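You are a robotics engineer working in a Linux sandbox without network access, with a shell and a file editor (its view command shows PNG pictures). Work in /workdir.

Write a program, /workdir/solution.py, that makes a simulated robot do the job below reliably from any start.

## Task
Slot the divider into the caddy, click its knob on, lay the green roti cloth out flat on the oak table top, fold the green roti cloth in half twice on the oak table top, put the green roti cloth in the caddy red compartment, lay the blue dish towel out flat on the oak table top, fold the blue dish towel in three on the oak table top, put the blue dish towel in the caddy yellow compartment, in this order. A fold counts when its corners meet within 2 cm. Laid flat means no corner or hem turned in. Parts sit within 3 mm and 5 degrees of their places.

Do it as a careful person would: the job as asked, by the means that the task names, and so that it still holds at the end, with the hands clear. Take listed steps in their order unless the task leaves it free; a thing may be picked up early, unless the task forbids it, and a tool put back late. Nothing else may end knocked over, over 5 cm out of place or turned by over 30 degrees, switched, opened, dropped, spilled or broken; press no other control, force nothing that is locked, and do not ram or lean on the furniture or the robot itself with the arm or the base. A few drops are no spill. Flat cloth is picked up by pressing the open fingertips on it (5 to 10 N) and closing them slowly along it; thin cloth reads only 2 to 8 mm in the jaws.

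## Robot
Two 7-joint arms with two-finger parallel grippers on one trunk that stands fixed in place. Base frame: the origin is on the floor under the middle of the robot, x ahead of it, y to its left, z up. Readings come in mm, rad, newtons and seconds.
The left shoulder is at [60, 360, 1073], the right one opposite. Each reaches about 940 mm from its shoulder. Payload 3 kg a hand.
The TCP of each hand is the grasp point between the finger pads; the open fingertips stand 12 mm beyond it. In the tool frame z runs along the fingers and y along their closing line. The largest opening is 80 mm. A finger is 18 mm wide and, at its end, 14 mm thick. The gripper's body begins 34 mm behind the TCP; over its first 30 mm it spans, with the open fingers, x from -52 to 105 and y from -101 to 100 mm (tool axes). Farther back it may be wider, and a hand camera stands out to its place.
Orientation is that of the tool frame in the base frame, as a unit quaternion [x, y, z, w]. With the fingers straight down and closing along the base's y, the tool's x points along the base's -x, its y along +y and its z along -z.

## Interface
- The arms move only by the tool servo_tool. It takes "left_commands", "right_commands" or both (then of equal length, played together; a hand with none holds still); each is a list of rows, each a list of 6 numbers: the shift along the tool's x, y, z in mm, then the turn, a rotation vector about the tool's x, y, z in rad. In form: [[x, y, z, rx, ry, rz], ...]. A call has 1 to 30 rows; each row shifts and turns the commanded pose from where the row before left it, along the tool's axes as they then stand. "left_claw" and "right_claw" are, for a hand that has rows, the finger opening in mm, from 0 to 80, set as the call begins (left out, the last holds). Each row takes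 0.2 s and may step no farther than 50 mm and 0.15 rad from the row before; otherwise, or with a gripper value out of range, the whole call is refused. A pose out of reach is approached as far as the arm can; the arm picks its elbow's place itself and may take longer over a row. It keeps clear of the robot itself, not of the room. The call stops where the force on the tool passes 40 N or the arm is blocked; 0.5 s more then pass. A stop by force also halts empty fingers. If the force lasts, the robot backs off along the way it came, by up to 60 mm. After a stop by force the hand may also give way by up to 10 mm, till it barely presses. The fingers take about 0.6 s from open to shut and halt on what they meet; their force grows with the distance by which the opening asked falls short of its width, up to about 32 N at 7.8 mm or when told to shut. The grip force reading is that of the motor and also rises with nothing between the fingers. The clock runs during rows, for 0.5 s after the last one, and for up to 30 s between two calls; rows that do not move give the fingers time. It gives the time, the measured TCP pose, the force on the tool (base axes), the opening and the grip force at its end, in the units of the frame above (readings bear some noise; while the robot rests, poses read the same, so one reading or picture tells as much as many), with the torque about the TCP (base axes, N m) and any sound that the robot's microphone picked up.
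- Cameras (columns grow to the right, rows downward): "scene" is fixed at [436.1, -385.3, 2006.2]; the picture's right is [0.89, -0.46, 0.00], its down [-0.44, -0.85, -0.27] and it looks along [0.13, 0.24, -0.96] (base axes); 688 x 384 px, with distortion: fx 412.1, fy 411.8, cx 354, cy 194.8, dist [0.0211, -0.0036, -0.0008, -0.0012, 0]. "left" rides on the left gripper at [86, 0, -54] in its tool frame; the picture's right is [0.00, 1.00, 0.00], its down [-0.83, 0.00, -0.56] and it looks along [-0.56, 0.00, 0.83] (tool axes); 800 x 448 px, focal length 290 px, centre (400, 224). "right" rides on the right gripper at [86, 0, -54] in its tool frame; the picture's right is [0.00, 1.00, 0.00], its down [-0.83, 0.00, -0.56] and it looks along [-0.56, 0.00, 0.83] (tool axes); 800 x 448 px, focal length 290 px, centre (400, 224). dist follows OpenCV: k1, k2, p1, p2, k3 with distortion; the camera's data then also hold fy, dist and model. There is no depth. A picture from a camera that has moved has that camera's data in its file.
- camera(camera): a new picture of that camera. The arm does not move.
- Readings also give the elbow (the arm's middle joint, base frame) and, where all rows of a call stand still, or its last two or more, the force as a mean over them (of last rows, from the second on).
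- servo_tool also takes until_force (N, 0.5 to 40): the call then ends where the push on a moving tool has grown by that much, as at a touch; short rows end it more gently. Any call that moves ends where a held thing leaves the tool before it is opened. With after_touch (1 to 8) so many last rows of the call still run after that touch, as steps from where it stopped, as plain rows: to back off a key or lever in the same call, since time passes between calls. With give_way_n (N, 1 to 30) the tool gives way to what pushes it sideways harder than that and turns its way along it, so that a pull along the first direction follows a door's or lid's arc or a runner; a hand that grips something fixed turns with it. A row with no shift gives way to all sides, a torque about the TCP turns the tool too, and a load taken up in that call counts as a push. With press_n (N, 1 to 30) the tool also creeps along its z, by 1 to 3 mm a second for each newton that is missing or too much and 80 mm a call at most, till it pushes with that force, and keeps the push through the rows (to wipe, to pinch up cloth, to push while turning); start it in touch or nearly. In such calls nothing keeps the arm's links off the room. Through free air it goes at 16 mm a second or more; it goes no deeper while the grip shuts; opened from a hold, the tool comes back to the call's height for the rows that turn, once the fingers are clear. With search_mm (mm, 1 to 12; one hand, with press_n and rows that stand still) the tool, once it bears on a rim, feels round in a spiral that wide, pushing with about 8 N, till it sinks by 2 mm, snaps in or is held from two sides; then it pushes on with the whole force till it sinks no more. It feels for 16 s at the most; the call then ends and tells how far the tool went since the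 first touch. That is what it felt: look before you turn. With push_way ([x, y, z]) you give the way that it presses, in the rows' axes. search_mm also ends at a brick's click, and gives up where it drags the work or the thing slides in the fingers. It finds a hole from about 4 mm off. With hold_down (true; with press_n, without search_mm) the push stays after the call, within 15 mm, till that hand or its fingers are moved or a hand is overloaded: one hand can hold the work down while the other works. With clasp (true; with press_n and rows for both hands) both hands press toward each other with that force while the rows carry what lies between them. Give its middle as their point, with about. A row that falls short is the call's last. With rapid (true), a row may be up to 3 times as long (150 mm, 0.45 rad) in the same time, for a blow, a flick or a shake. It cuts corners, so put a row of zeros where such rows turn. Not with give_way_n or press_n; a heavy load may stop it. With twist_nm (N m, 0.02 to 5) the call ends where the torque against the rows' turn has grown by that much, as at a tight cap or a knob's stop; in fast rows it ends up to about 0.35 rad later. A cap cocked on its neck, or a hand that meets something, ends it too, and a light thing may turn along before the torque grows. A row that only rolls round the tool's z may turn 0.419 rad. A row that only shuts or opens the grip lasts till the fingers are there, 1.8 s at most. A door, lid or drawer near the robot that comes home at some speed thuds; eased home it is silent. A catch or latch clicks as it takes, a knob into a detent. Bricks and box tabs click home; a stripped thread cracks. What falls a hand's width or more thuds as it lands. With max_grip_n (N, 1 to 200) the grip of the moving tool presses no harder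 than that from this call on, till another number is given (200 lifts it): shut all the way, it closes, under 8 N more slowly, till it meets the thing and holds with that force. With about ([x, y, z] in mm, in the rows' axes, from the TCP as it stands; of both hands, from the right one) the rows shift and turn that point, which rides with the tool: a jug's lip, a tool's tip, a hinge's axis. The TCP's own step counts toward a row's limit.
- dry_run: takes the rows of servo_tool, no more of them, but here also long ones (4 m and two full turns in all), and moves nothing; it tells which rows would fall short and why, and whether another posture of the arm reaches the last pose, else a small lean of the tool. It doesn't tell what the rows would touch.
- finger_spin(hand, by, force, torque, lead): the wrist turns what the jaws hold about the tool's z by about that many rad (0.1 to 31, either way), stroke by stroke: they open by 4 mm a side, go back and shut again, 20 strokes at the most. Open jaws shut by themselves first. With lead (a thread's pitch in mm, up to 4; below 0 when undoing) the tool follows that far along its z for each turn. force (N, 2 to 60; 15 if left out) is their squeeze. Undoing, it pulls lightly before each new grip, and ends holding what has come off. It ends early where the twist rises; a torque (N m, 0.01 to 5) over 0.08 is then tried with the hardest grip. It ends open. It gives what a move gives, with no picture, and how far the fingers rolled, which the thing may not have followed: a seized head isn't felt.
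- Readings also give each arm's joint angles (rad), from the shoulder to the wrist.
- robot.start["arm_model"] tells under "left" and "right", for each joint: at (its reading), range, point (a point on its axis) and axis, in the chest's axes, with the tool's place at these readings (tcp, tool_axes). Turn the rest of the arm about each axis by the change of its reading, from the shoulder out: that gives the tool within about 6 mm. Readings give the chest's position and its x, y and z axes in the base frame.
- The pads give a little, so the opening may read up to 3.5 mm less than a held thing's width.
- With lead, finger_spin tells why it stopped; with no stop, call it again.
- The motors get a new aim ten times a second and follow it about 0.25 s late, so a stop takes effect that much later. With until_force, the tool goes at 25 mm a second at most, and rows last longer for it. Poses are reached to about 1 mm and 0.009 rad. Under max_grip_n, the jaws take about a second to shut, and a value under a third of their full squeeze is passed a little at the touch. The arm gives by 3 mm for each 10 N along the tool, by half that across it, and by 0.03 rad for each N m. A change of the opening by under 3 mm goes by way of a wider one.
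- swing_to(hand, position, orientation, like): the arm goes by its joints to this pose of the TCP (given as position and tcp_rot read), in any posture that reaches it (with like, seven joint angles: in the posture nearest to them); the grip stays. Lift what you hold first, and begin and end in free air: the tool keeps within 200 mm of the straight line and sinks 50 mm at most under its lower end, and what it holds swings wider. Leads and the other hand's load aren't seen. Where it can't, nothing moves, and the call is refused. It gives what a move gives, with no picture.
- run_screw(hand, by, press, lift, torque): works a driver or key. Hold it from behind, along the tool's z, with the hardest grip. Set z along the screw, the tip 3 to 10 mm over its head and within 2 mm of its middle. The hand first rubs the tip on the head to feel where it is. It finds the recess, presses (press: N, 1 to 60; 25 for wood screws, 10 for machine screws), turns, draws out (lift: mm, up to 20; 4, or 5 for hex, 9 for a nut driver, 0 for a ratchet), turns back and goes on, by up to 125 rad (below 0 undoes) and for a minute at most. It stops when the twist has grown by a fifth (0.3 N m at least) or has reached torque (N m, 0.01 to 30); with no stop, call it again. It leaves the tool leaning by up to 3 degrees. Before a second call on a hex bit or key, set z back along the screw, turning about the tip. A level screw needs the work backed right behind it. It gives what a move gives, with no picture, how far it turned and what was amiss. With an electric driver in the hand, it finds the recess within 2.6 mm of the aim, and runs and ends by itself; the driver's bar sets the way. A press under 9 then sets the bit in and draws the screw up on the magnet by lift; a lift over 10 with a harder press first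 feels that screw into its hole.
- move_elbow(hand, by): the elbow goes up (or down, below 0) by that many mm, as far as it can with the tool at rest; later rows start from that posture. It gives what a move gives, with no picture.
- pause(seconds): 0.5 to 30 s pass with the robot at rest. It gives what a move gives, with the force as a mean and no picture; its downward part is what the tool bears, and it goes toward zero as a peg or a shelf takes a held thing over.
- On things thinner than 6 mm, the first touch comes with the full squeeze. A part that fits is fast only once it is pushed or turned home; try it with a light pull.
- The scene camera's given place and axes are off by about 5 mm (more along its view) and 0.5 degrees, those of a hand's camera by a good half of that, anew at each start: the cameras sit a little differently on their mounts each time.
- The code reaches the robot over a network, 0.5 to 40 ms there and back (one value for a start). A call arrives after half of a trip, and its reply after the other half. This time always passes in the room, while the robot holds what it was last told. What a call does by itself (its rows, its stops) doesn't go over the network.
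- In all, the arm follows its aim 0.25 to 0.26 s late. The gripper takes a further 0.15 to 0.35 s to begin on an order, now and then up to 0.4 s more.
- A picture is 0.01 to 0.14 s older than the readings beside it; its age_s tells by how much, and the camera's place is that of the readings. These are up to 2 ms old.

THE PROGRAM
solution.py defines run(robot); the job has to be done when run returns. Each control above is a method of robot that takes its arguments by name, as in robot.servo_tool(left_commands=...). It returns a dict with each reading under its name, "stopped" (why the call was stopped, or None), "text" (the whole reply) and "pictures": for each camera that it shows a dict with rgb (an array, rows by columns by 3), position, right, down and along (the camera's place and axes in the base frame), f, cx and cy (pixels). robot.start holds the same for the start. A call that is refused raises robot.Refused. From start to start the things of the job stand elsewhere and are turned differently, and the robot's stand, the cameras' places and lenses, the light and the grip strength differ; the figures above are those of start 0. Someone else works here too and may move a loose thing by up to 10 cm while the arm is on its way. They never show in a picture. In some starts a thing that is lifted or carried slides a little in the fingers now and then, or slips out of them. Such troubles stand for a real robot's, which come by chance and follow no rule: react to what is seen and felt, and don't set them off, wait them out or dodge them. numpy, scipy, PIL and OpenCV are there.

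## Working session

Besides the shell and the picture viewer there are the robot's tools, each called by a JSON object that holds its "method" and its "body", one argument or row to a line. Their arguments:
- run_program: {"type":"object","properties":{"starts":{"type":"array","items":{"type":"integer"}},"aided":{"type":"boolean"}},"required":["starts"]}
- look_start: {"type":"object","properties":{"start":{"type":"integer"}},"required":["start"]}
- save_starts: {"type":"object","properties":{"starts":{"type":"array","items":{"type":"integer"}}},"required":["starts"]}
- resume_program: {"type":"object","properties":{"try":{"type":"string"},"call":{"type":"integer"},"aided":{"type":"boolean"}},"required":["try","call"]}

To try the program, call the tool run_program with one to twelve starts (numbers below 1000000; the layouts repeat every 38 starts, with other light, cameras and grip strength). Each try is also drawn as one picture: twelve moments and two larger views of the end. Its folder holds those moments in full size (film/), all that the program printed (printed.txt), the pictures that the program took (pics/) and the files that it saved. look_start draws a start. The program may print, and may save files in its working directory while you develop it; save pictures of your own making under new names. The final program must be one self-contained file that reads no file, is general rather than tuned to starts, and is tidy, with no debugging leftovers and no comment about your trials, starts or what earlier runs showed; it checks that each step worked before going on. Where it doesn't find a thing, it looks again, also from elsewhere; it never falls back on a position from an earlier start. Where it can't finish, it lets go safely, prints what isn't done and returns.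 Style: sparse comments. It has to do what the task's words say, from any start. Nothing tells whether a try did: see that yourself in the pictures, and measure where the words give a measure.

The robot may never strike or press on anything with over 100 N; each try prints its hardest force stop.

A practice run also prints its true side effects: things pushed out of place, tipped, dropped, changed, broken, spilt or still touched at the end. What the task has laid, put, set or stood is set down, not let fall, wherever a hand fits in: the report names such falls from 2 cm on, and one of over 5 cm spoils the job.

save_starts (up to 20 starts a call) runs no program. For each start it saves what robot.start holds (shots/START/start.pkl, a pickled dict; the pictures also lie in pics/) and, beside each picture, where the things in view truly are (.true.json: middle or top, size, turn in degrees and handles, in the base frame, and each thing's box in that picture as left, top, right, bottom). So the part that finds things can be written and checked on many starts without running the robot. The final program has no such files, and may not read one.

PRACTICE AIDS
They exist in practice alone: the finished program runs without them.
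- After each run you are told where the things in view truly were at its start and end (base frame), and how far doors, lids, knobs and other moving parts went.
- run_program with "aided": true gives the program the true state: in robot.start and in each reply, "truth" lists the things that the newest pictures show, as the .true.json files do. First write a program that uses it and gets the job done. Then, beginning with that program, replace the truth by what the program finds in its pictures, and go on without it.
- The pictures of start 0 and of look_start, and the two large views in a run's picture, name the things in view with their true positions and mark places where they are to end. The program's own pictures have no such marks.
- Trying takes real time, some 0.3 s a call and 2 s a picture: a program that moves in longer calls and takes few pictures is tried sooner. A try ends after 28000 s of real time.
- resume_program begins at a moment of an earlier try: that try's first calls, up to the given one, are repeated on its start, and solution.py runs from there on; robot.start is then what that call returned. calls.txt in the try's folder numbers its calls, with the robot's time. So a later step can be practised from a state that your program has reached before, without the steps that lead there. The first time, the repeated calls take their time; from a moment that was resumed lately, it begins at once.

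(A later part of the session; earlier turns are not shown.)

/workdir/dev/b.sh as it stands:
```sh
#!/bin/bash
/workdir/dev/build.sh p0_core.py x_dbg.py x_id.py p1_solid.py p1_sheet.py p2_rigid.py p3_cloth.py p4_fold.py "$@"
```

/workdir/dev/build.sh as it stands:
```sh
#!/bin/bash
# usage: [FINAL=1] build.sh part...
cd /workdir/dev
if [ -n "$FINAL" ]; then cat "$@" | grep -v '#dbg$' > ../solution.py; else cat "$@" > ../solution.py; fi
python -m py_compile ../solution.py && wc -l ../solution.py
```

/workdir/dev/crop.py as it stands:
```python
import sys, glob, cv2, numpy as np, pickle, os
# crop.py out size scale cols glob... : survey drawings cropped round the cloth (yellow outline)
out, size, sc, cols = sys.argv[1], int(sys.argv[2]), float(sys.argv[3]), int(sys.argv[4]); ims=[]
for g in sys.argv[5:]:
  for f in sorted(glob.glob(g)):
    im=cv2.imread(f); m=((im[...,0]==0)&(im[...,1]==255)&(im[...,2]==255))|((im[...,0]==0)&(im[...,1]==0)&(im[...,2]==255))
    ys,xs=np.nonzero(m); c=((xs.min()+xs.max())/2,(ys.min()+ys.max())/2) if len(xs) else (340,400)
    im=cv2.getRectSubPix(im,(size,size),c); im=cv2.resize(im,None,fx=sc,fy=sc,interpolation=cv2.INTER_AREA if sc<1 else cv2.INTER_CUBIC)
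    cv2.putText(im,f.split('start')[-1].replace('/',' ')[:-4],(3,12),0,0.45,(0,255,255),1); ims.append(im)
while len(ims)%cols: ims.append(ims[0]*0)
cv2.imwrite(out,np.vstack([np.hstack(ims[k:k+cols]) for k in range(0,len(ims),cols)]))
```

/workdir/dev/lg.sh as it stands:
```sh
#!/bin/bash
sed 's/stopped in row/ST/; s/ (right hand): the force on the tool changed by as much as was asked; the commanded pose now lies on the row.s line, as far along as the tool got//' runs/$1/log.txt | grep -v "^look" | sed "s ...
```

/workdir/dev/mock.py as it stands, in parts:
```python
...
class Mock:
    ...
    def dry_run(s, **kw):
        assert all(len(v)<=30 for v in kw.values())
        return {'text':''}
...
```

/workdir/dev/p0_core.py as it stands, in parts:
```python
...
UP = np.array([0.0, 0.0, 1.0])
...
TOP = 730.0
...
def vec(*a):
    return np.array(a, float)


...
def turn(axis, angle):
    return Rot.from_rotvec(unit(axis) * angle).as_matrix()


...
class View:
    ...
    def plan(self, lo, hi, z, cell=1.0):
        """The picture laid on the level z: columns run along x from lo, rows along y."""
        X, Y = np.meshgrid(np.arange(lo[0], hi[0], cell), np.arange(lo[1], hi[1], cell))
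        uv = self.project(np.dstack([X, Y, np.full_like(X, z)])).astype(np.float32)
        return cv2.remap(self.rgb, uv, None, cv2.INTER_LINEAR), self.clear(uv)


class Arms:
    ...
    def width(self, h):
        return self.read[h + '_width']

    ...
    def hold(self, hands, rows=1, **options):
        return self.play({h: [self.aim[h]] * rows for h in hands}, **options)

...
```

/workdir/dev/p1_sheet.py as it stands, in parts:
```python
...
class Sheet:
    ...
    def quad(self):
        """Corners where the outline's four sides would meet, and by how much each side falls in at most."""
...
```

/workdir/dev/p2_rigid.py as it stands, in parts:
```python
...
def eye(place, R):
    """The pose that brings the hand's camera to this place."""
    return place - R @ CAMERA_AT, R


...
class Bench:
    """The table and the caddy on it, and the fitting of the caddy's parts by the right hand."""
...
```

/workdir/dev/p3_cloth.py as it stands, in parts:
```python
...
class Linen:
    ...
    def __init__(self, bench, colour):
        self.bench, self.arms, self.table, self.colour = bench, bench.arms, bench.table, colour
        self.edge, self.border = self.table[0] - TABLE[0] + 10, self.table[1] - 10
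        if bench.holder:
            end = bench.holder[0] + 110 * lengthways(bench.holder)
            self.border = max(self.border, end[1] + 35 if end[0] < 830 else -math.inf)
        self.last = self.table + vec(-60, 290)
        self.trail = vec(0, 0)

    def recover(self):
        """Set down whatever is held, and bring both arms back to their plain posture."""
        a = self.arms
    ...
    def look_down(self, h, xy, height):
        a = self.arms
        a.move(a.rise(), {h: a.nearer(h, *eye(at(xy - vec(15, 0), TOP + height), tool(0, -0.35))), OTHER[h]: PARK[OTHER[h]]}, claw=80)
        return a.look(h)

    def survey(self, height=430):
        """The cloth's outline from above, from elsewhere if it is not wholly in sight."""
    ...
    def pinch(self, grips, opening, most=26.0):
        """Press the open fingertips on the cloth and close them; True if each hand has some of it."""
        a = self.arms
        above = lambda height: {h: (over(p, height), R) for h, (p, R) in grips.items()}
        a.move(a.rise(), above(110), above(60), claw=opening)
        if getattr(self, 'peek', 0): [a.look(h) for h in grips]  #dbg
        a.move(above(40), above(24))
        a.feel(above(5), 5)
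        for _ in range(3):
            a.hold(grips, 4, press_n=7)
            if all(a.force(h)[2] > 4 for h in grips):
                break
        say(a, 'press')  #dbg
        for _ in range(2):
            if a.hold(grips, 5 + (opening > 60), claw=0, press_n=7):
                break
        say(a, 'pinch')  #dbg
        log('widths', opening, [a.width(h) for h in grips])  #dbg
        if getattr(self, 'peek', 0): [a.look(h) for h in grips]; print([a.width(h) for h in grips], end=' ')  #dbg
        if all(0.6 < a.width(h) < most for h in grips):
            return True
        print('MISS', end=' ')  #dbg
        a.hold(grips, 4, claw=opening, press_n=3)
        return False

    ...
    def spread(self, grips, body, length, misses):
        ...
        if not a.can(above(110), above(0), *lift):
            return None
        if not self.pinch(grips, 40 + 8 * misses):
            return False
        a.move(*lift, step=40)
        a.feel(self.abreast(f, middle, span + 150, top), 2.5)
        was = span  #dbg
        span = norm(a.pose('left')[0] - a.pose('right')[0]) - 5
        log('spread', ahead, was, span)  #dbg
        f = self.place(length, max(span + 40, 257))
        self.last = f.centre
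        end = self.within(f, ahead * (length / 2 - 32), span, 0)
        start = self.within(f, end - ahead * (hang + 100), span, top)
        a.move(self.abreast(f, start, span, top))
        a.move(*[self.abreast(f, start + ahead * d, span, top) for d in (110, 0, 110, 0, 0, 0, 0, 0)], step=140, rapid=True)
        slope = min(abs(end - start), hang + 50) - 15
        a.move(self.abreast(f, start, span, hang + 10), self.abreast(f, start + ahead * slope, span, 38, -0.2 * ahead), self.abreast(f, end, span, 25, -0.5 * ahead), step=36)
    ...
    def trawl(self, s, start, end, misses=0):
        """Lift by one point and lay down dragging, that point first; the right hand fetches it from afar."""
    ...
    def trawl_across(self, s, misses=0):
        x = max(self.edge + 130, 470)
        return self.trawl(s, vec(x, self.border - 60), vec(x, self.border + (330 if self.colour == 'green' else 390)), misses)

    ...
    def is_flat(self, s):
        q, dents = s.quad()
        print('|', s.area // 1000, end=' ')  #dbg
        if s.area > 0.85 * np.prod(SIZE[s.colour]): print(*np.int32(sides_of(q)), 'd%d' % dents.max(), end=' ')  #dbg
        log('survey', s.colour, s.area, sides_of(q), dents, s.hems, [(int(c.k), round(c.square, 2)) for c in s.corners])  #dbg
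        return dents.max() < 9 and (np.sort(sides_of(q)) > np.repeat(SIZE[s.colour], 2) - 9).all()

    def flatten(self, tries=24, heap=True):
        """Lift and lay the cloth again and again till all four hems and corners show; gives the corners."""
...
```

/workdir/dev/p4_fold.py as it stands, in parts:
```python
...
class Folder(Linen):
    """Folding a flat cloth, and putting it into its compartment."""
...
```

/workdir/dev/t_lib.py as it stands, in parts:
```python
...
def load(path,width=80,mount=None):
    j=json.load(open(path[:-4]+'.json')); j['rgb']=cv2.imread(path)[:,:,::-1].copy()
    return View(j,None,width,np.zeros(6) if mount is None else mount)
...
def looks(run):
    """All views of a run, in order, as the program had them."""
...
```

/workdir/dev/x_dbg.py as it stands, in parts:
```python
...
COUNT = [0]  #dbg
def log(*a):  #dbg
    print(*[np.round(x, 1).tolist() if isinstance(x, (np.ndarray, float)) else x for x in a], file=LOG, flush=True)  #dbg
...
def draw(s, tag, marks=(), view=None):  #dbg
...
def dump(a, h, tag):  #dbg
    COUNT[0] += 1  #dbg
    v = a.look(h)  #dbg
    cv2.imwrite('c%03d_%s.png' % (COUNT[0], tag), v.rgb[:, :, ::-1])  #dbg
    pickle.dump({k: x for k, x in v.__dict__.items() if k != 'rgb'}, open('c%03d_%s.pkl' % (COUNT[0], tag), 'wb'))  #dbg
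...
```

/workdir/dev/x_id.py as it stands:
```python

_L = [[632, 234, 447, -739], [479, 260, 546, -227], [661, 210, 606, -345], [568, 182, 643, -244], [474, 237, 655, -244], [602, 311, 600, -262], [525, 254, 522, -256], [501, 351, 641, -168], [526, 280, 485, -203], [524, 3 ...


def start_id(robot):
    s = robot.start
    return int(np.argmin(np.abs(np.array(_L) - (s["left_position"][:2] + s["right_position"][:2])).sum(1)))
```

View /workdir/view/b.png

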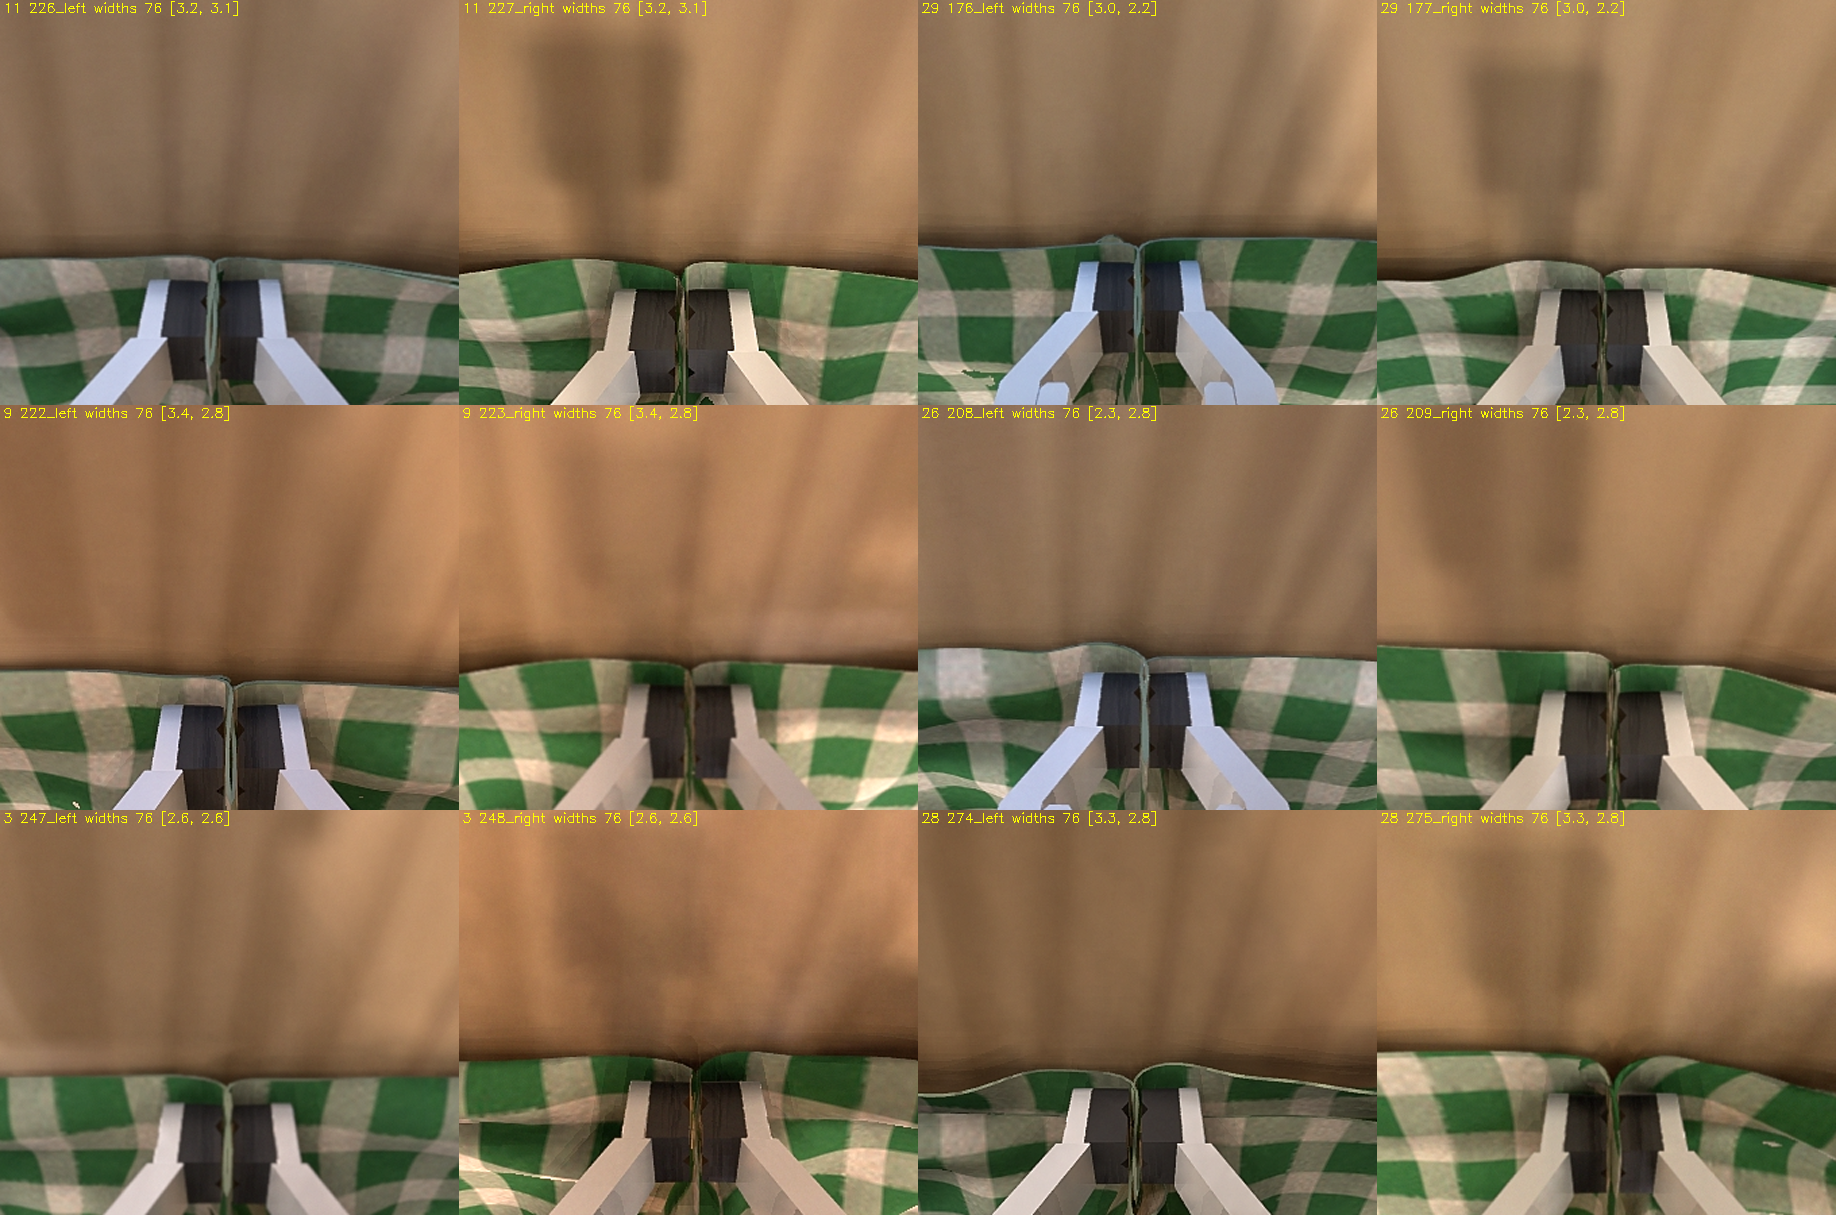

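```bash
cd /workdir && tail -3 runs/019_start31/calls.txt | cut -c1-200; cat > dev/x14.py <<'EOF'


def run(robot):
    t0 = time.time()
    import os
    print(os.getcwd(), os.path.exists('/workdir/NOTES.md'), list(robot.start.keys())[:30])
    for k in range(3):
        r = robot.pause(seconds=0.5)
    print(r['clock'], time.time() - t0)
EOF
dev/b.sh x14.py
```

```text
49 65.6 s servo_tool
50 66.3 s servo_tool
51 66.3 s camera
1391 ../solution.py
```

{"method": "resume_program", "body": {
  "try": "019_start31",
  "call": 50
}}

```text
start 31: the program ran to its end; ended at 68 s after 3 calls; force stops 0; side effects: none; picture: runs/020_start31/film.png
truly, at the start (base frame, mm): caddy divider middle [873.0, -154.0, 767.0], turned 29.0 degrees; divider knob middle [717.0, 80.0, 742.0], turned -37.0 degrees; green roti cloth middle [532.0, 361.0, 746.0]; oak table top top [680.0, 0.0, 730.0], turned -90.0 degrees; caddy red compartment top [530.0, -417.0, 736.0], turned -90.0 degrees; blue dish towel middle [790.0, 287.0, 750.0]; caddy yellow compartment top [530.0, -230.0, 736.0], turned -90.0 degrees; linen caddy middle [530.0, -328.0, 755.0], turned -90.0 degrees; divider holder middle [873.0, -154.0, 741.0], turned -61.0 degrees
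truly, at the end (base frame, mm): caddy divider middle [529.0, -320.0, 767.0], turned -90.0 degrees; divider knob middle [529.0, -320.0, 799.0], turned -64.0 degrees; green roti cloth middle [532.0, 361.0, 746.0]; oak table top top [680.0, 0.0, 730.0], turned -90.0 degrees; caddy red compartment top [530.0, -417.0, 736.0], turned -90.0 degrees; blue dish towel middle [790.0, 287.0, 750.0]; caddy yellow compartment top [530.0, -230.0, 736.0], turned -90.0 degrees; linen caddy middle [530.0, -328.0, 755.0], turned -90.0 degrees; divider holder middle [878.0, -149.0, 741.0], turned -61.0 degrees
/workdir/runs/020_start31 True ['stopped', 'text', 'clock', 'left_position', 'left_tcp_rot', 'left_ft_force', 'left_mean force', 'left_moment', 'left_width', 'left_grip_force', 'left_joint angles', 'left_elbow', 'right_position', 'right_tcp_rot', 'right_ft_force', 'right_mean force', 'right_moment', 'right_width', 'right_grip_force', 'right_joint angles', 'right_elbow', "left joints allow a turn about the tool's z of", 'chest position', 'chest axes', 'pictures', 'arm_model']
67.8 5.629740476608276
```

```bash
cd /workdir; ls runs | tail -3
```

```text
019_start58
019_start9
020_start31
```

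```bash
cd /workdir && wc -l runs/020_start31/calls.txt; tail -5 runs/020_start31/calls.txt
```

```text
53 runs/020_start31/calls.txt
49 64.0 s servo_tool
50 64.8 s servo_tool
51 65.8 s pause
52 66.8 s pause
53 67.8 s pause
```

{"method": "resume_program", "body": {
  "try": "020_start31",
  "call": 52
}}

```text
start 31: the program ran to its end; ended at 70 s after 3 calls; force stops 0; side effects: none; picture: runs/021_start31/film.png
truly, at the start (base frame, mm): caddy divider middle [873.0, -154.0, 767.0], turned 29.0 degrees; divider knob middle [717.0, 80.0, 742.0], turned -37.0 degrees; green roti cloth middle [532.0, 361.0, 746.0]; oak table top top [680.0, 0.0, 730.0], turned -90.0 degrees; caddy red compartment top [530.0, -417.0, 736.0], turned -90.0 degrees; blue dish towel middle [790.0, 287.0, 750.0]; caddy yellow compartment top [530.0, -230.0, 736.0], turned -90.0 degrees; linen caddy middle [530.0, -328.0, 755.0], turned -90.0 degrees; divider holder middle [873.0, -154.0, 741.0], turned -61.0 degrees
truly, at the end (base frame, mm): caddy divider middle [529.0, -320.0, 767.0], turned -90.0 degrees; divider knob middle [529.0, -320.0, 799.0], turned -64.0 degrees; green roti cloth middle [532.0, 361.0, 746.0]; oak table top top [680.0, 0.0, 730.0], turned -90.0 degrees; caddy red compartment top [530.0, -417.0, 736.0], turned -90.0 degrees; blue dish towel middle [790.0, 287.0, 750.0]; caddy yellow compartment top [530.0, -230.0, 736.0], turned -90.0 degrees; linen caddy middle [530.0, -328.0, 755.0], turned -90.0 degrees; divider holder middle [878.0, -149.0, 741.0], turned -61.0 degrees
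/workdir/runs/021_start31 True ['stopped', 'text', 'clock', 'left_position', 'left_tcp_rot', 'left_ft_force', 'left_mean force', 'left_moment', 'left_width', 'left_grip_force', 'left_joint angles', 'left_elbow', 'right_position', 'right_tcp_rot', 'right_ft_force', 'right_mean force', 'right_moment', 'right_width', 'right_grip_force', 'right_joint angles', 'right_elbow', 'chest position', 'chest axes', 'pictures', 'arm_model']
69.8 3.653437852859497
```

```bash
cd /workdir; ls runs | tail -3
```

```text
019_start9
020_start31
021_start31
```

```bash
cd /workdir; python dev/crop.py view/a.png 220 1.45 6 'runs/018_*/s*quarter.png' 'runs/014_*/s*quarter.png' 'runs/012_*/s*quarter.png'; for s in runs/014_* runs/012_*; do echo $s $(grep -o 'half.*quarter[ 0-9]*d[0-9]*' $s/printed.txt | cut -c1-150); done
```

```text
runs/014_start0
runs/014_start15
runs/014_start2 half 286 145 302 149 d7 EMPTY [10.5, 2.7] [10.2, 5.5] quarter 147 146 159 160 d15
runs/014_start20
runs/014_start22
runs/014_start3 half 293 139 300 150 d10 [11.3, 10.0] quarter 154 143 157 177 d6
runs/014_start30 half 285 146 300 143 d9 [3.3, 3.6] quarter 145 148 150 173 d13
runs/014_start36
runs/014_start4
runs/014_start5 half 298 136 287 150 d5 EMPTY [11.0, 2.8] [10.3, 3.0] quarter 158 145 151 171 d10
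runs/014_start6 half 289 144 292 147 d4 [11.6, 3.2] quarter 145 144 150 169 d11
runs/014_start8 half 289 146 303 145 d4 [4.2, 3.1] quarter 150 143 149 167 d12 half 285 136 303 149 d8 [3.0, 3.4] quarter 136 144 151 152 d8
runs/012_start0 half 261 146 256 144 d2 50f [10.6, 4.2] quarter 144 141 164 172 d9
runs/012_start15
runs/012_start2
runs/012_start20
runs/012_start21
runs/012_start22
runs/012_start3 half 252 148 279 151 d5 40s [3.3, 1.5] quarter 172 134 166 222 d30
runs/012_start30 half 261 146 255 147 d3 50f [11.6, 4.1] quarter 133 153 169 154 d10
runs/012_start36
runs/012_start4 half 260 143 262 152 d4 onehand 60f [10.7] quarter 166 128 145 162 d14
runs/012_start5
runs/012_start8 half 259 136 277 149 d11 60s [10.5, 3.5] quarter 164 149 175 151 d8
```

View /workdir/view/a.png

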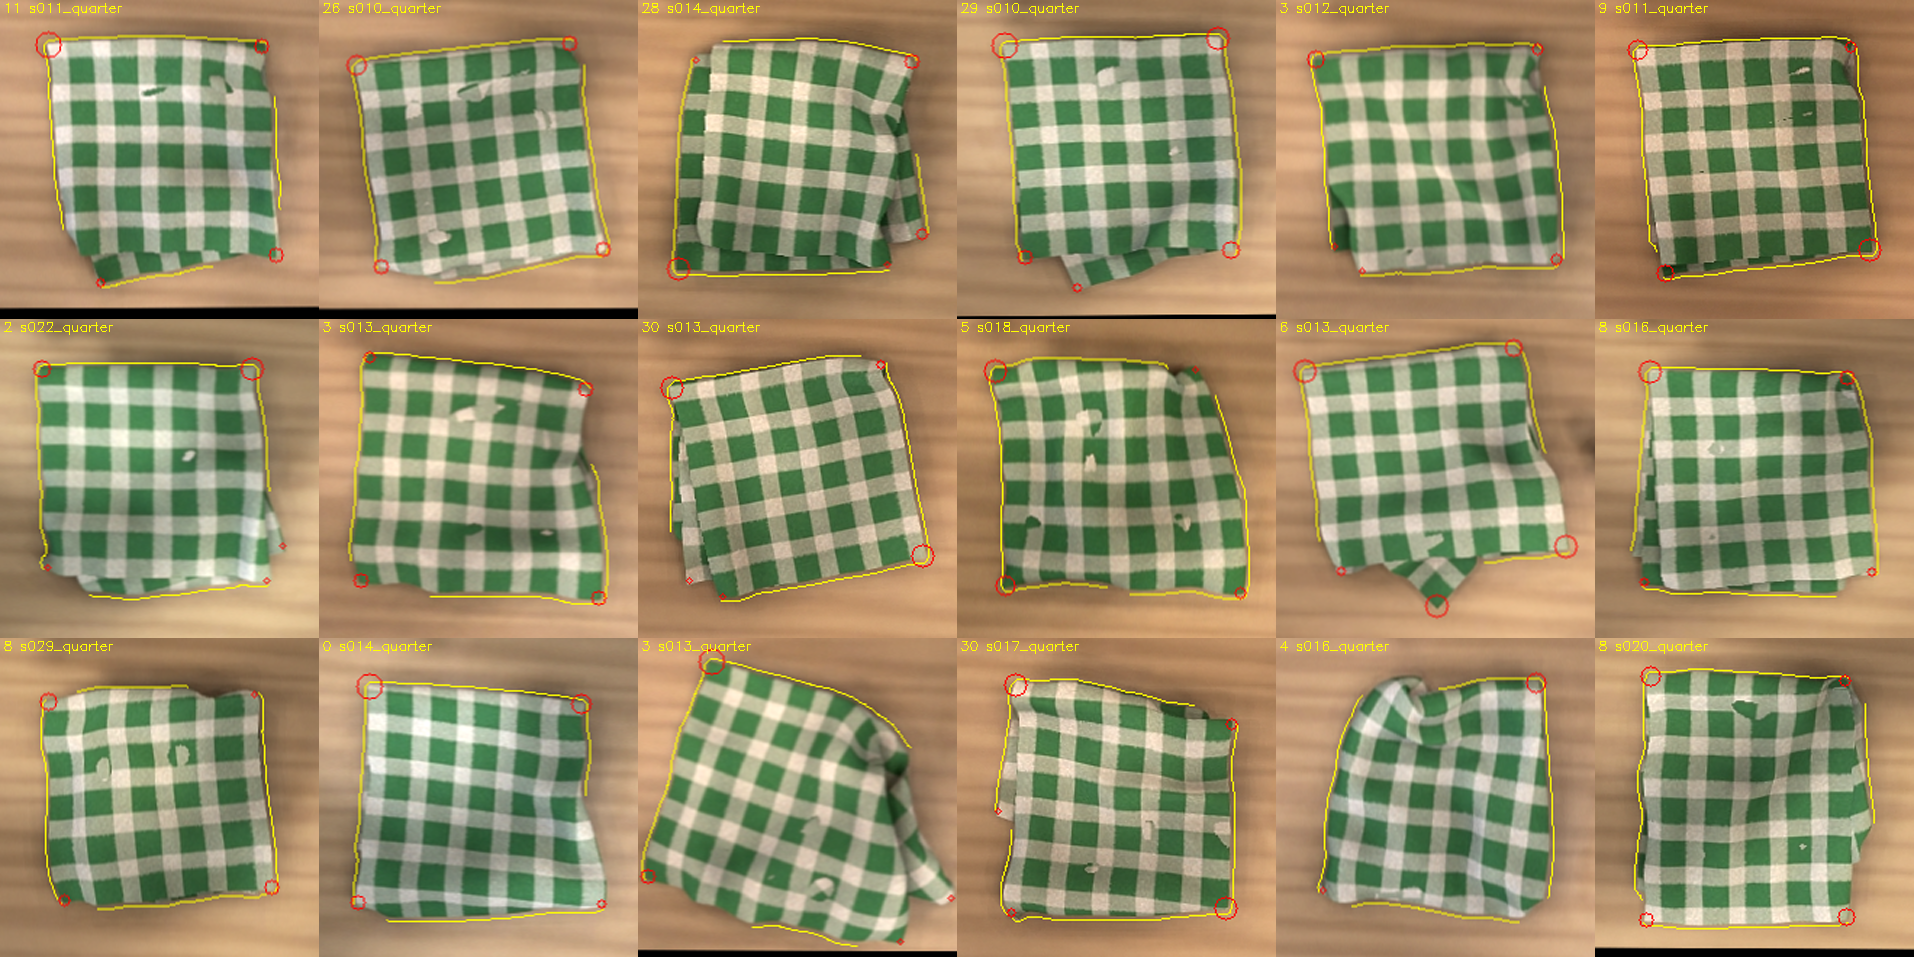

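```bash
cd /workdir && python dev/crop.py view/a.png 360 0.88 6 'runs/018_start18/s00[6-9]_*.png' 'runs/018_start18/s01[0-3]_*.png' 'runs/018_start26/s00[5-8]_*.png';  python dev/crop.py view/b.png 440 0.72 6 'runs/018_start4/s01[0-9]_*.png' 'runs/018_start18/s02[2-9]_*.png'; ls runs/018_start4/s0* | wc -l; python -c "
import cv2,numpy as np
a,b=cv2.imread('view/a.png'),cv2.imread('view/b.png'); W=min(a.shape[1],b.shape[1]); cv2.imwrite('view/a.png',np.vstack([a[:,:W],b[:,:W]]))"
```

```text
17
```

View /workdir/view/a.png

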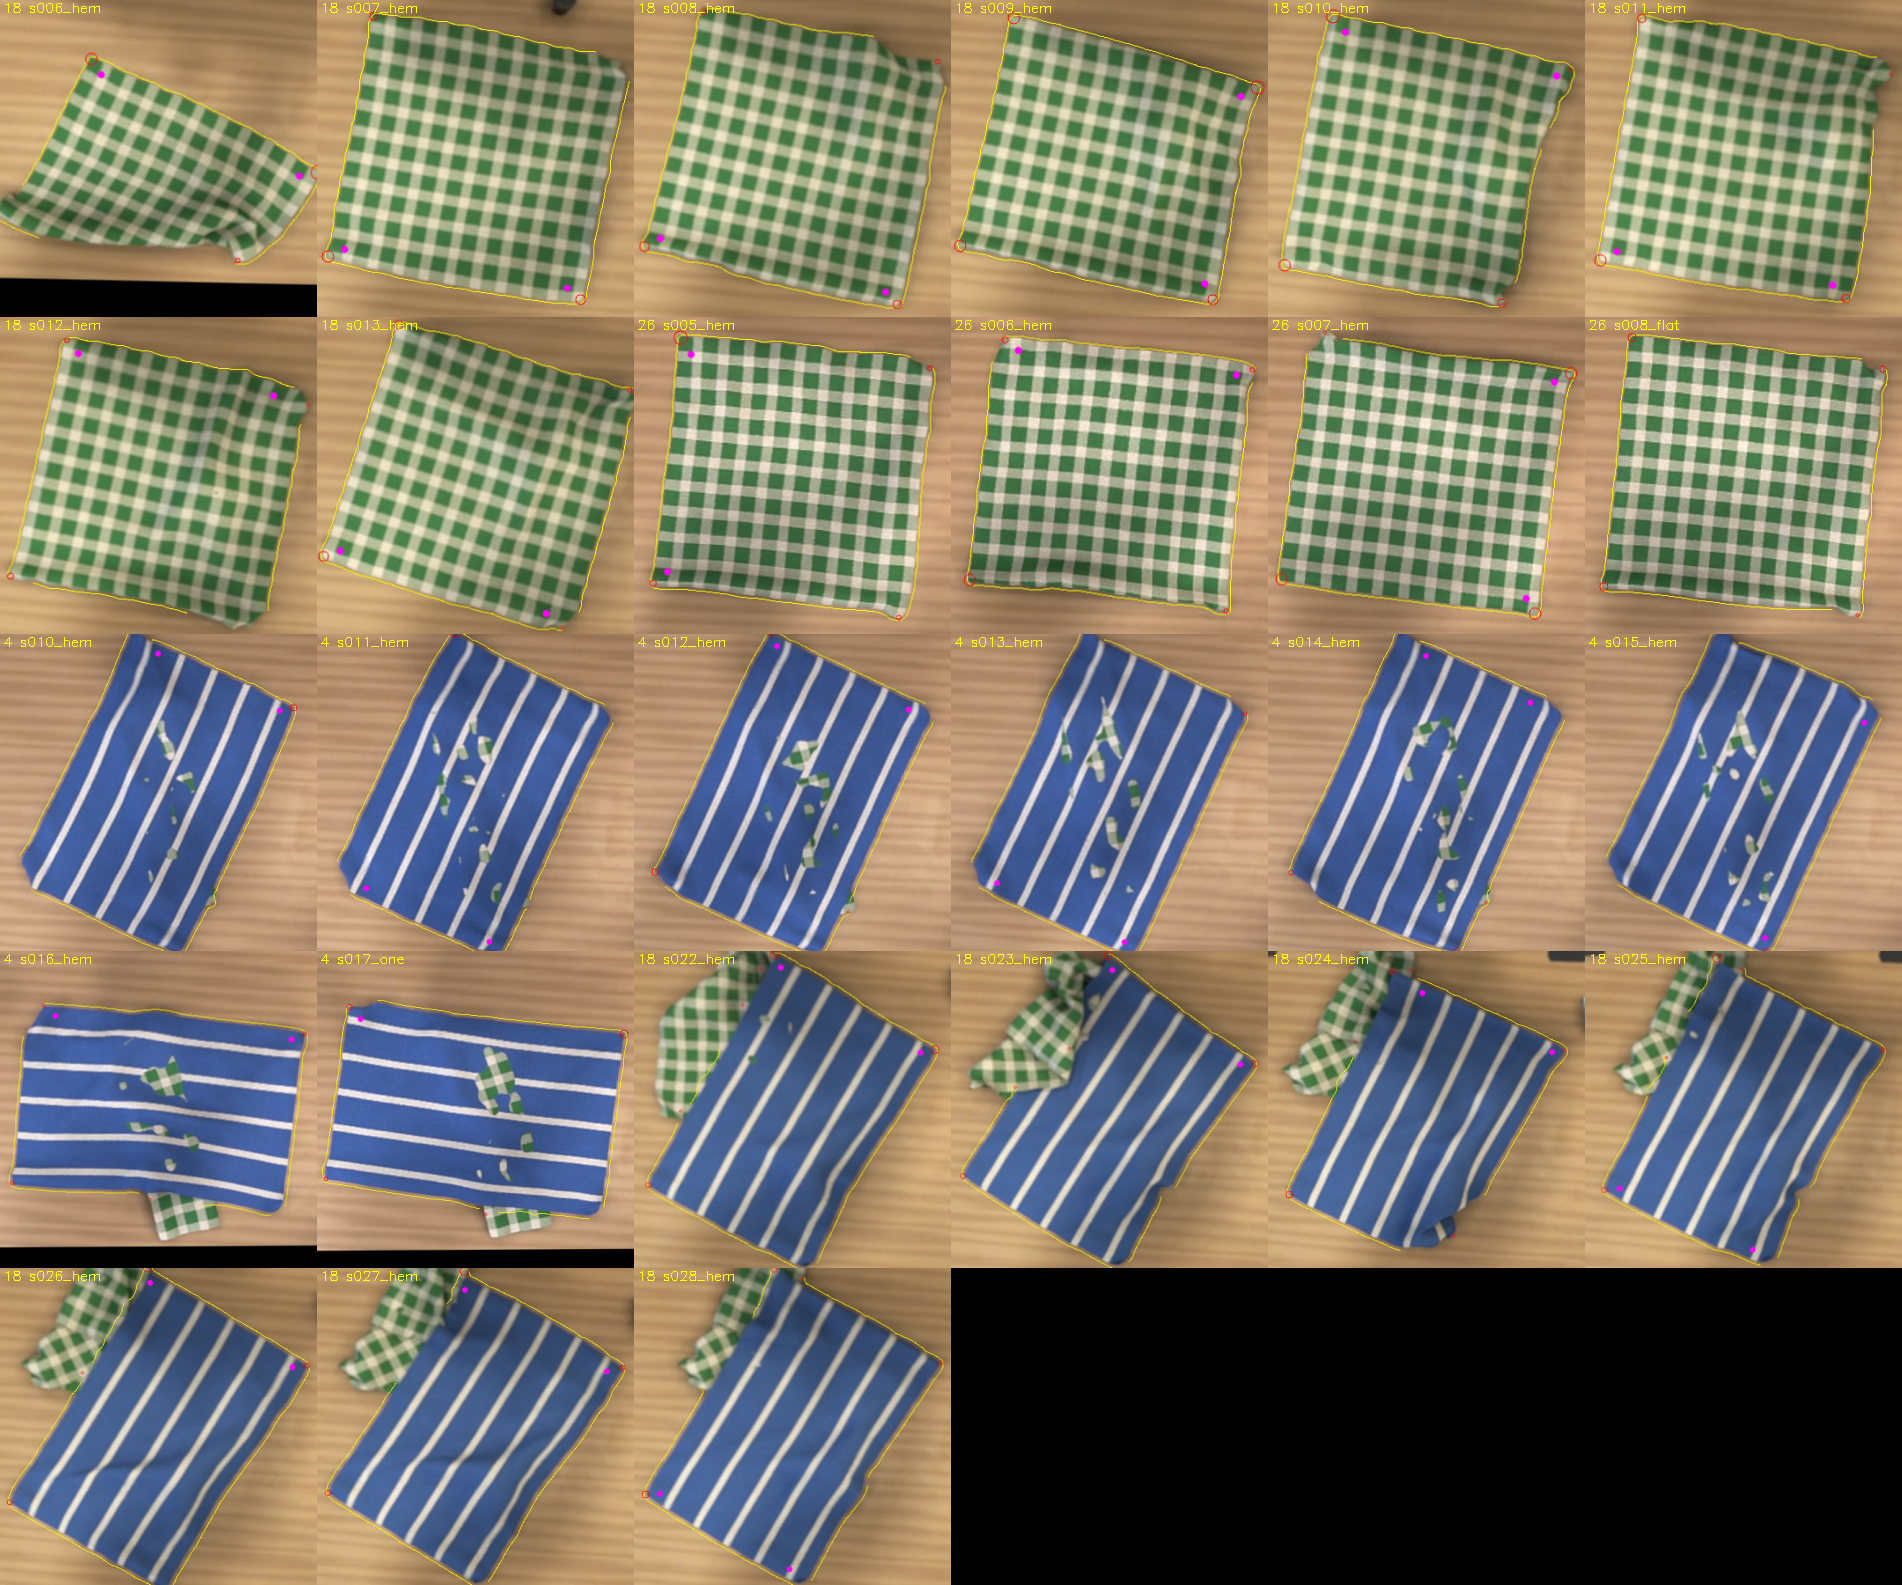

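```bash
cd /workdir && mkdir -p lab && cat > dev/lab.py <<'EOF'


def run(robot):
    import json
    t0 = time.time()
    lines = open('/workdir/lab/queue.txt').read().split('\n')
    open('/workdir/lab/queue.txt', 'w').write('\n'.join(lines[1:]))
    count = [0]

    class Counted:
        start, Refused = robot.start, robot.Refused

        def __getattr__(self, name):
            def call(**k):
                r = getattr(robot, name)(**k)
                count[0] += 1
                return r
            return call
    a = Arms(Counted())
    b = Bench(a)
    S = pickle.load(open('/workdir/lab/bench.pkl', 'rb'))
    a.mount, b.table, b.caddy, b.holder = S['mount'], S['table'], S['caddy'], S['holder']
    G, B = Folder(b, 'green'), Folder(b, 'blue')
    for t in robot.start.get('truth') or []:
        if t['name'] == 'green roti cloth': G.last = np.array(t['centre'][:2])
        if t['name'] == 'blue dish towel': B.last = np.array(t['centre'][:2])
    env = dict(globals(), a=a, b=b, G=G, B=B, robot=robot)
    exec(open('/workdir/dev/labfn.py').read(), env)
    print(lines[0], end=' => ')
    try:
        exec(lines[0], env)
    except Trouble as e:
        print('TROUBLE', e)
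    while count[0] < env.get('PAD', 49):
        a.robot.dry_run(left_commands=[[0, 0, 0, 0, 0, 0]])
    a.robot.pause(seconds=0.5)
    print('calls', count[0], 'real', round(time.time() - t0))
EOF
cat > dev/labfn.py <<'EOF'
def once(F, heap=False):
    try:
        F.flatten(1, heap)
        print('FLAT')
    except Trouble as e:
        pass
EOF
python - <<'EOF'
import re
s=open('dev/p3_cloth.py').read()
s=s.replace("if a.hold(grips, 5 + (opening > 60), claw=0, press_n=7):","if a.hold(grips, 5 + (opening > 60), claw=self.shut, press_n=7):")
s=s.replace("        self.trail = vec(0, 0)\n\n    def recover","        self.trail = vec(0, 0)\n        self.shut = 0\n\n    def recover")
s=s.replace("log('spread', ahead, was, span)  #dbg","log('spread', ahead, was, span); print('w', a.width('left'), a.width('right'), end=' ')  #dbg")
open('dev/p3_cloth.py','w').write(s)
exec(open('dev/t_lib.py').read())
vs=looks('019_start31'); mount={}
for v in vs[8:]:
    p,A=v.told; mount[v.hand]=np.r_[A.T@(v.origin-p),Rot.from_matrix(A.T@v.axes).as_rotvec()]
print(mount)
pickle.dump(dict(mount=mount,table=vec(680,0),caddy=(vec(529,-328,730),np.eye(3)),holder=(vec(873,-154,760),turn(UP,math.radians(119)))),open('lab/bench.pkl','wb'))
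EOF
dev/b.sh lab.py; cat > lab/queue.txt <<'EOF'
G.shut=B.shut=1; G.trawl_across(G.survey())
G.shut=B.shut=1; s=B.survey(); B.trawl(s, vec(430,460), vec(830,460))
EOF
```

```text
{'left': array([-2.35, -3.5 , -0.02, -0.  , -0.  ,  0.  ]), 'right': array([-0.59,  2.92, -4.29,  0.  , -0.  ,  0.  ])}
1420 ../solution.py
```

{"method": "resume_program", "body": {
  "try": "020_start31",
  "call": 52
}}

```text
start 31: the program ran to its end; ended at 99 s after 50 calls; force stops 0; side effects: none; picture: runs/022_start31/film.png
truly, at the start (base frame, mm): caddy divider middle [873.0, -154.0, 767.0], turned 29.0 degrees; divider knob middle [717.0, 80.0, 742.0], turned -37.0 degrees; green roti cloth middle [532.0, 361.0, 746.0]; oak table top top [680.0, 0.0, 730.0], turned -90.0 degrees; caddy red compartment top [530.0, -417.0, 736.0], turned -90.0 degrees; blue dish towel middle [790.0, 287.0, 750.0]; caddy yellow compartment top [530.0, -230.0, 736.0], turned -90.0 degrees; linen caddy middle [530.0, -328.0, 755.0], turned -90.0 degrees; divider holder middle [873.0, -154.0, 741.0], turned -61.0 degrees
truly, at the end (base frame, mm): caddy divider middle [529.0, -320.0, 767.0], turned -90.0 degrees; divider knob middle [529.0, -320.0, 799.0], turned -64.0 degrees; green roti cloth middle [472.0, 141.0, 740.0]; oak table top top [680.0, 0.0, 730.0], turned -90.0 degrees; caddy red compartment top [530.0, -417.0, 736.0], turned -90.0 degrees; blue dish towel middle [790.0, 287.0, 750.0]; caddy yellow compartment top [530.0, -230.0, 736.0], turned -90.0 degrees; linen caddy middle [530.0, -328.0, 755.0], turned -90.0 degrees; chilli cup middle [540.0, 675.0, 753.0], turned -90.0 degrees; turmeric cup middle [625.0, 675.0, 753.0], turned -90.0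 degrees; saffron cup middle [710.0, 675.0, 753.0], turned -90.0 degrees; nigella cup middle [540.0, 755.0, 753.0], turned -90.0 degrees
G.shut=B.shut=1; G.trawl_across(G.survey()) => onel calls 50 real 83
```

```bash
cd /workdir; ls runs | tail -1; tail -2 runs/$(ls runs | tail -1)/calls.txt; dev/lg.sh $(ls runs | tail -1)
```

```text
022_start31
101 98.5 s dry_run
102 99.5 s pause
press t 81.5 [] ('r', [479.7, -420.7, 958.6], [1.5, 0.9, 0.1], 42.2)
pinch t 87.8 [] ('r', [479.7, -420.7, 958.6], [-0.7, -0.5, 0.0], 42.2)
widths 42 [2.1]
laid t 96.5 [] ('r', [479.8, -420.6, 958.6], [-0.3, -0.3, 0.8], 42.2)
```

```bash
cd /workdir && grep -h -A1 '^press' runs/018_start9/log.txt | cut -c1-20 | tr '\n' ' ' | cut -c1-400; cat > lab/queue.txt <<'EOF'
G.shut=B.shut=1; s=B.survey(); B.trawl(s, vec(430,460), vec(830,460))
G.shut=1; G.last=vec(520,150); once(G)
G.shut=1; G.last=vec(560,150); once(G)
G.shut=1; G.last=vec(560,150); once(G)
EOF
```

```text
press t 82.9 [] ('l' pinch t 85.7 [] ('l' -- press t 112.9 [] ('l ended t 113.9 ['stop -- press t 145.0 ['stop pinch t 147.1 ['stop -- press t 159.9 ['stop pinch t 166.3 ['stop -- press t 189.7 ['stop ended t 190.6 ['stop -- press t 217.7 ['stop pinch t 224.0 ['stop -- press t 253.0 ['stop pinch t 259.4 ['stop -- press t 289.7 ['stop pinch t 291.8 ['stop -- press t 321.4 ['stop pinch t 327.7 ['sto
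```

{"method": "resume_program", "body": {
  "try": "022_start31",
  "call": 102
}}

```text
start 31: the program ran to its end; ended at 133 s after 50 calls; force stops 0; side effects: dish towel is still touched; picture: runs/023_start31/film.png
truly, at the start (base frame, mm): caddy divider middle [873.0, -154.0, 767.0], turned 29.0 degrees; divider knob middle [717.0, 80.0, 742.0], turned -37.0 degrees; green roti cloth middle [532.0, 361.0, 746.0]; oak table top top [680.0, 0.0, 730.0], turned -90.0 degrees; caddy red compartment top [530.0, -417.0, 736.0], turned -90.0 degrees; blue dish towel middle [790.0, 287.0, 750.0]; caddy yellow compartment top [530.0, -230.0, 736.0], turned -90.0 degrees; linen caddy middle [530.0, -328.0, 755.0], turned -90.0 degrees; divider holder middle [873.0, -154.0, 741.0], turned -61.0 degrees
truly, at the end (base frame, mm): caddy divider middle [529.0, -320.0, 767.0], turned -90.0 degrees; divider knob middle [529.0, -320.0, 799.0], turned -64.0 degrees; green roti cloth middle [472.0, 145.0, 740.0]; oak table top top [680.0, 0.0, 730.0], turned -90.0 degrees; caddy red compartment top [530.0, -417.0, 736.0], turned -90.0 degrees; blue dish towel middle [688.0, 458.0, 741.0]; caddy yellow compartment top [530.0, -230.0, 736.0], turned -90.0 degrees; linen caddy middle [530.0, -328.0, 755.0], turned -90.0 degrees; saffron cup middle [710.0, 675.0, 753.0], turned -90.0 degrees; turmeric cup middle [625.0, 675.0, 753.0], turned -90.0 degrees; cumin cup middle [710.0, 755.0, 753.0], turned -90.0 degrees; sumac cup middle [625.0, 755.0, 753.0], turned -90.0 degrees; chilli cup middle [540.0, 675.0, 753.0], turned -90.0 degrees; rose petal cup middle [710.0, 835.0, 753.0], turned -90.0 degrees; nigella cup middle [540.0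, 755.0, 753.0], turned -90.0 degrees; salt cup middle [625.0, 835.0, 753.0], turned -90.0 degrees
G.shut=B.shut=1; s=B.survey(); B.trawl(s, vec(430,460), vec(830,460)) => onel calls 50 real 92
```

{"method": "resume_program", "body": {
  "try": "023_start31",
  "call": 152
}}

```text
start 31: the program ran to its end; ended at 162 s after 50 calls; force stops 1, the hardest at 40 N; side effects: none; picture: runs/024_start31/film.png
truly, at the start (base frame, mm): caddy divider middle [873.0, -154.0, 767.0], turned 29.0 degrees; divider knob middle [717.0, 80.0, 742.0], turned -37.0 degrees; green roti cloth middle [532.0, 361.0, 746.0]; oak table top top [680.0, 0.0, 730.0], turned -90.0 degrees; caddy red compartment top [530.0, -417.0, 736.0], turned -90.0 degrees; blue dish towel middle [790.0, 287.0, 750.0]; caddy yellow compartment top [530.0, -230.0, 736.0], turned -90.0 degrees; linen caddy middle [530.0, -328.0, 755.0], turned -90.0 degrees; divider holder middle [873.0, -154.0, 741.0], turned -61.0 degrees
truly, at the end (base frame, mm): caddy divider middle [529.0, -320.0, 767.0], turned -90.0 degrees; divider knob middle [529.0, -320.0, 799.0], turned -64.0 degrees; green roti cloth middle [659.0, 163.0, 734.0]; oak table top top [680.0, 0.0, 730.0], turned -90.0 degrees; caddy red compartment top [530.0, -417.0, 736.0], turned -90.0 degrees; blue dish towel middle [695.0, 443.0, 745.0]; caddy yellow compartment top [530.0, -230.0, 736.0], turned -90.0 degrees; divider holder middle [878.0, -149.0, 741.0], turned -61.0 degrees; saffron cup middle [710.0, 675.0, 753.0], turned -90.0 degrees; turmeric cup middle [625.0, 675.0, 753.0], turned -90.0 degrees; chilli cup middle [540.0, 675.0, 753.0], turned -90.0 degrees; linen caddy middle [530.0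, -328.0, 755.0], turned -90.0 degrees; cumin cup middle [710.0, 755.0, 753.0], turned -90.0 degrees; sumac cup middle [625.0, 755.0, 753.0], turned -90.0 degrees
G.shut=1; G.last=vec(520,150); once(G) => | 42 w 2.1 1.8 skew calls 50 real 110
```

{"method": "resume_program", "body": {
  "try": "024_start31",
  "call": 202
}}

```text
start 31: the program ran to its end; ended at 196 s after 50 calls; force stops 1, the hardest at 40 N; side effects: none; picture: runs/025_start31/film.png
truly, at the start (base frame, mm): caddy divider middle [873.0, -154.0, 767.0], turned 29.0 degrees; divider knob middle [717.0, 80.0, 742.0], turned -37.0 degrees; green roti cloth middle [532.0, 361.0, 746.0]; oak table top top [680.0, 0.0, 730.0], turned -90.0 degrees; caddy red compartment top [530.0, -417.0, 736.0], turned -90.0 degrees; blue dish towel middle [790.0, 287.0, 750.0]; caddy yellow compartment top [530.0, -230.0, 736.0], turned -90.0 degrees; linen caddy middle [530.0, -328.0, 755.0], turned -90.0 degrees; divider holder middle [873.0, -154.0, 741.0], turned -61.0 degrees
truly, at the end (base frame, mm): caddy divider middle [529.0, -320.0, 767.0], turned -90.0 degrees; divider knob middle [529.0, -320.0, 799.0], turned -64.0 degrees; green roti cloth middle [577.0, 155.0, 732.0]; oak table top top [680.0, 0.0, 730.0], turned -90.0 degrees; caddy red compartment top [530.0, -417.0, 736.0], turned -90.0 degrees; blue dish towel middle [695.0, 443.0, 745.0]; caddy yellow compartment top [530.0, -230.0, 736.0], turned -90.0 degrees; linen caddy middle [530.0, -328.0, 755.0], turned -90.0 degrees; chilli cup middle [540.0, 675.0, 753.0], turned -90.0 degrees; turmeric cup middle [625.0, 675.0, 753.0], turned -90.0 degrees
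G.shut=1; G.last=vec(560,150); once(G) => | 49 w 2.3 1.9 hem calls 50 real 95
```

{"method": "resume_program", "body": {
  "try": "025_start31",
  "call": 252
}}

```text
start 31: the program ran to its end; ended at 233 s after 50 calls; force stops 0; side effects: none; picture: runs/026_start31/film.png
truly, at the start (base frame, mm): caddy divider middle [873.0, -154.0, 767.0], turned 29.0 degrees; divider knob middle [717.0, 80.0, 742.0], turned -37.0 degrees; green roti cloth middle [532.0, 361.0, 746.0]; oak table top top [680.0, 0.0, 730.0], turned -90.0 degrees; caddy red compartment top [530.0, -417.0, 736.0], turned -90.0 degrees; blue dish towel middle [790.0, 287.0, 750.0]; caddy yellow compartment top [530.0, -230.0, 736.0], turned -90.0 degrees; linen caddy middle [530.0, -328.0, 755.0], turned -90.0 degrees; divider holder middle [873.0, -154.0, 741.0], turned -61.0 degrees
truly, at the end (base frame, mm): caddy divider middle [529.0, -320.0, 767.0], turned -90.0 degrees; divider knob middle [529.0, -320.0, 799.0], turned -64.0 degrees; green roti cloth middle [589.0, 157.0, 731.0]; oak table top top [680.0, 0.0, 730.0], turned -90.0 degrees; caddy red compartment top [530.0, -417.0, 736.0], turned -90.0 degrees; blue dish towel middle [695.0, 443.0, 745.0]; caddy yellow compartment top [530.0, -230.0, 736.0], turned -90.0 degrees; linen caddy middle [530.0, -328.0, 755.0], turned -90.0 degrees; chilli cup middle [540.0, 675.0, 753.0], turned -90.0 degrees; turmeric cup middle [625.0, 675.0, 753.0], turned -90.0 degrees; saffron cup middle [710.0, 675.0, 753.0], turned -90.0 degrees
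G.shut=1; G.last=vec(560,150); once(G) => | 79 284 282 268 286 d5 w 1.6 1.7 hem calls 50 real 117
```

```bash
cd /workdir; python dev/crop.py view/a.png 420 0.9 5 'runs/02[2-6]_start31/s*.png'; dev/lg.sh 026_start31 120
```

```text
survey green 79423 [284.6, 282.3, 268.4, 286.8] [1.8, 3.8, 4.2, 5.5] [(25, 80), (106, 201), (307, 280), (587, 145), (745
press t 212.6 ['stops so far: 1, the hardest at 40 N'] ('r', [457.9, 285.8, 744.6], [-2.0, -0.8, 7.1], 39.8)
pinch t 214.7 ['stops so far: 1, the hardest at 40 N'] ('r', [458.0, 287.0, 744.9], [-0.3, 0.1, 8.2], 1.7)
widths 40 [1.7, 1.7]
ended t 220.5 ['stops so far: 1, the hardest at 40 N', "ST 2 (left hand): the force on the tool changed by as much as wa
spread -1 232.8 249.9
laid t 229.4 ['stops so far: 1, the hardest at 40 N'] ('r', [464.7, 33.8, 768.5], [-0.3, -0.6, -0.3], 1.7)
```

```bash
cd /workdir && cat >> dev/labfn.py <<'EOF'
def corners(F, q, h='left', height=60):
    """close views of a cloth's outline from low above its middle"""
    a = F.arms
    v = F.look_down(h, q.mean(0), 230); COUNT[0] += 1
    img, _ = v.plan(q.mean(0) - 190, q.mean(0) + 190, TOP + 2, 0.5)
    cv2.imwrite('p%03d_plan.png' % COUNT[0], np.ascontiguousarray(img[:, :, ::-1].transpose(1, 0, 2)[::-1, ::-1]))
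EOF
cat > lab/queue.txt <<'EOF'
G.last=vec(580,150); s=G.survey(); print(G.is_flat(s)); draw(s,'now'); corners(G, s.quad()[0])
EOF
```

```text
(no output)
```

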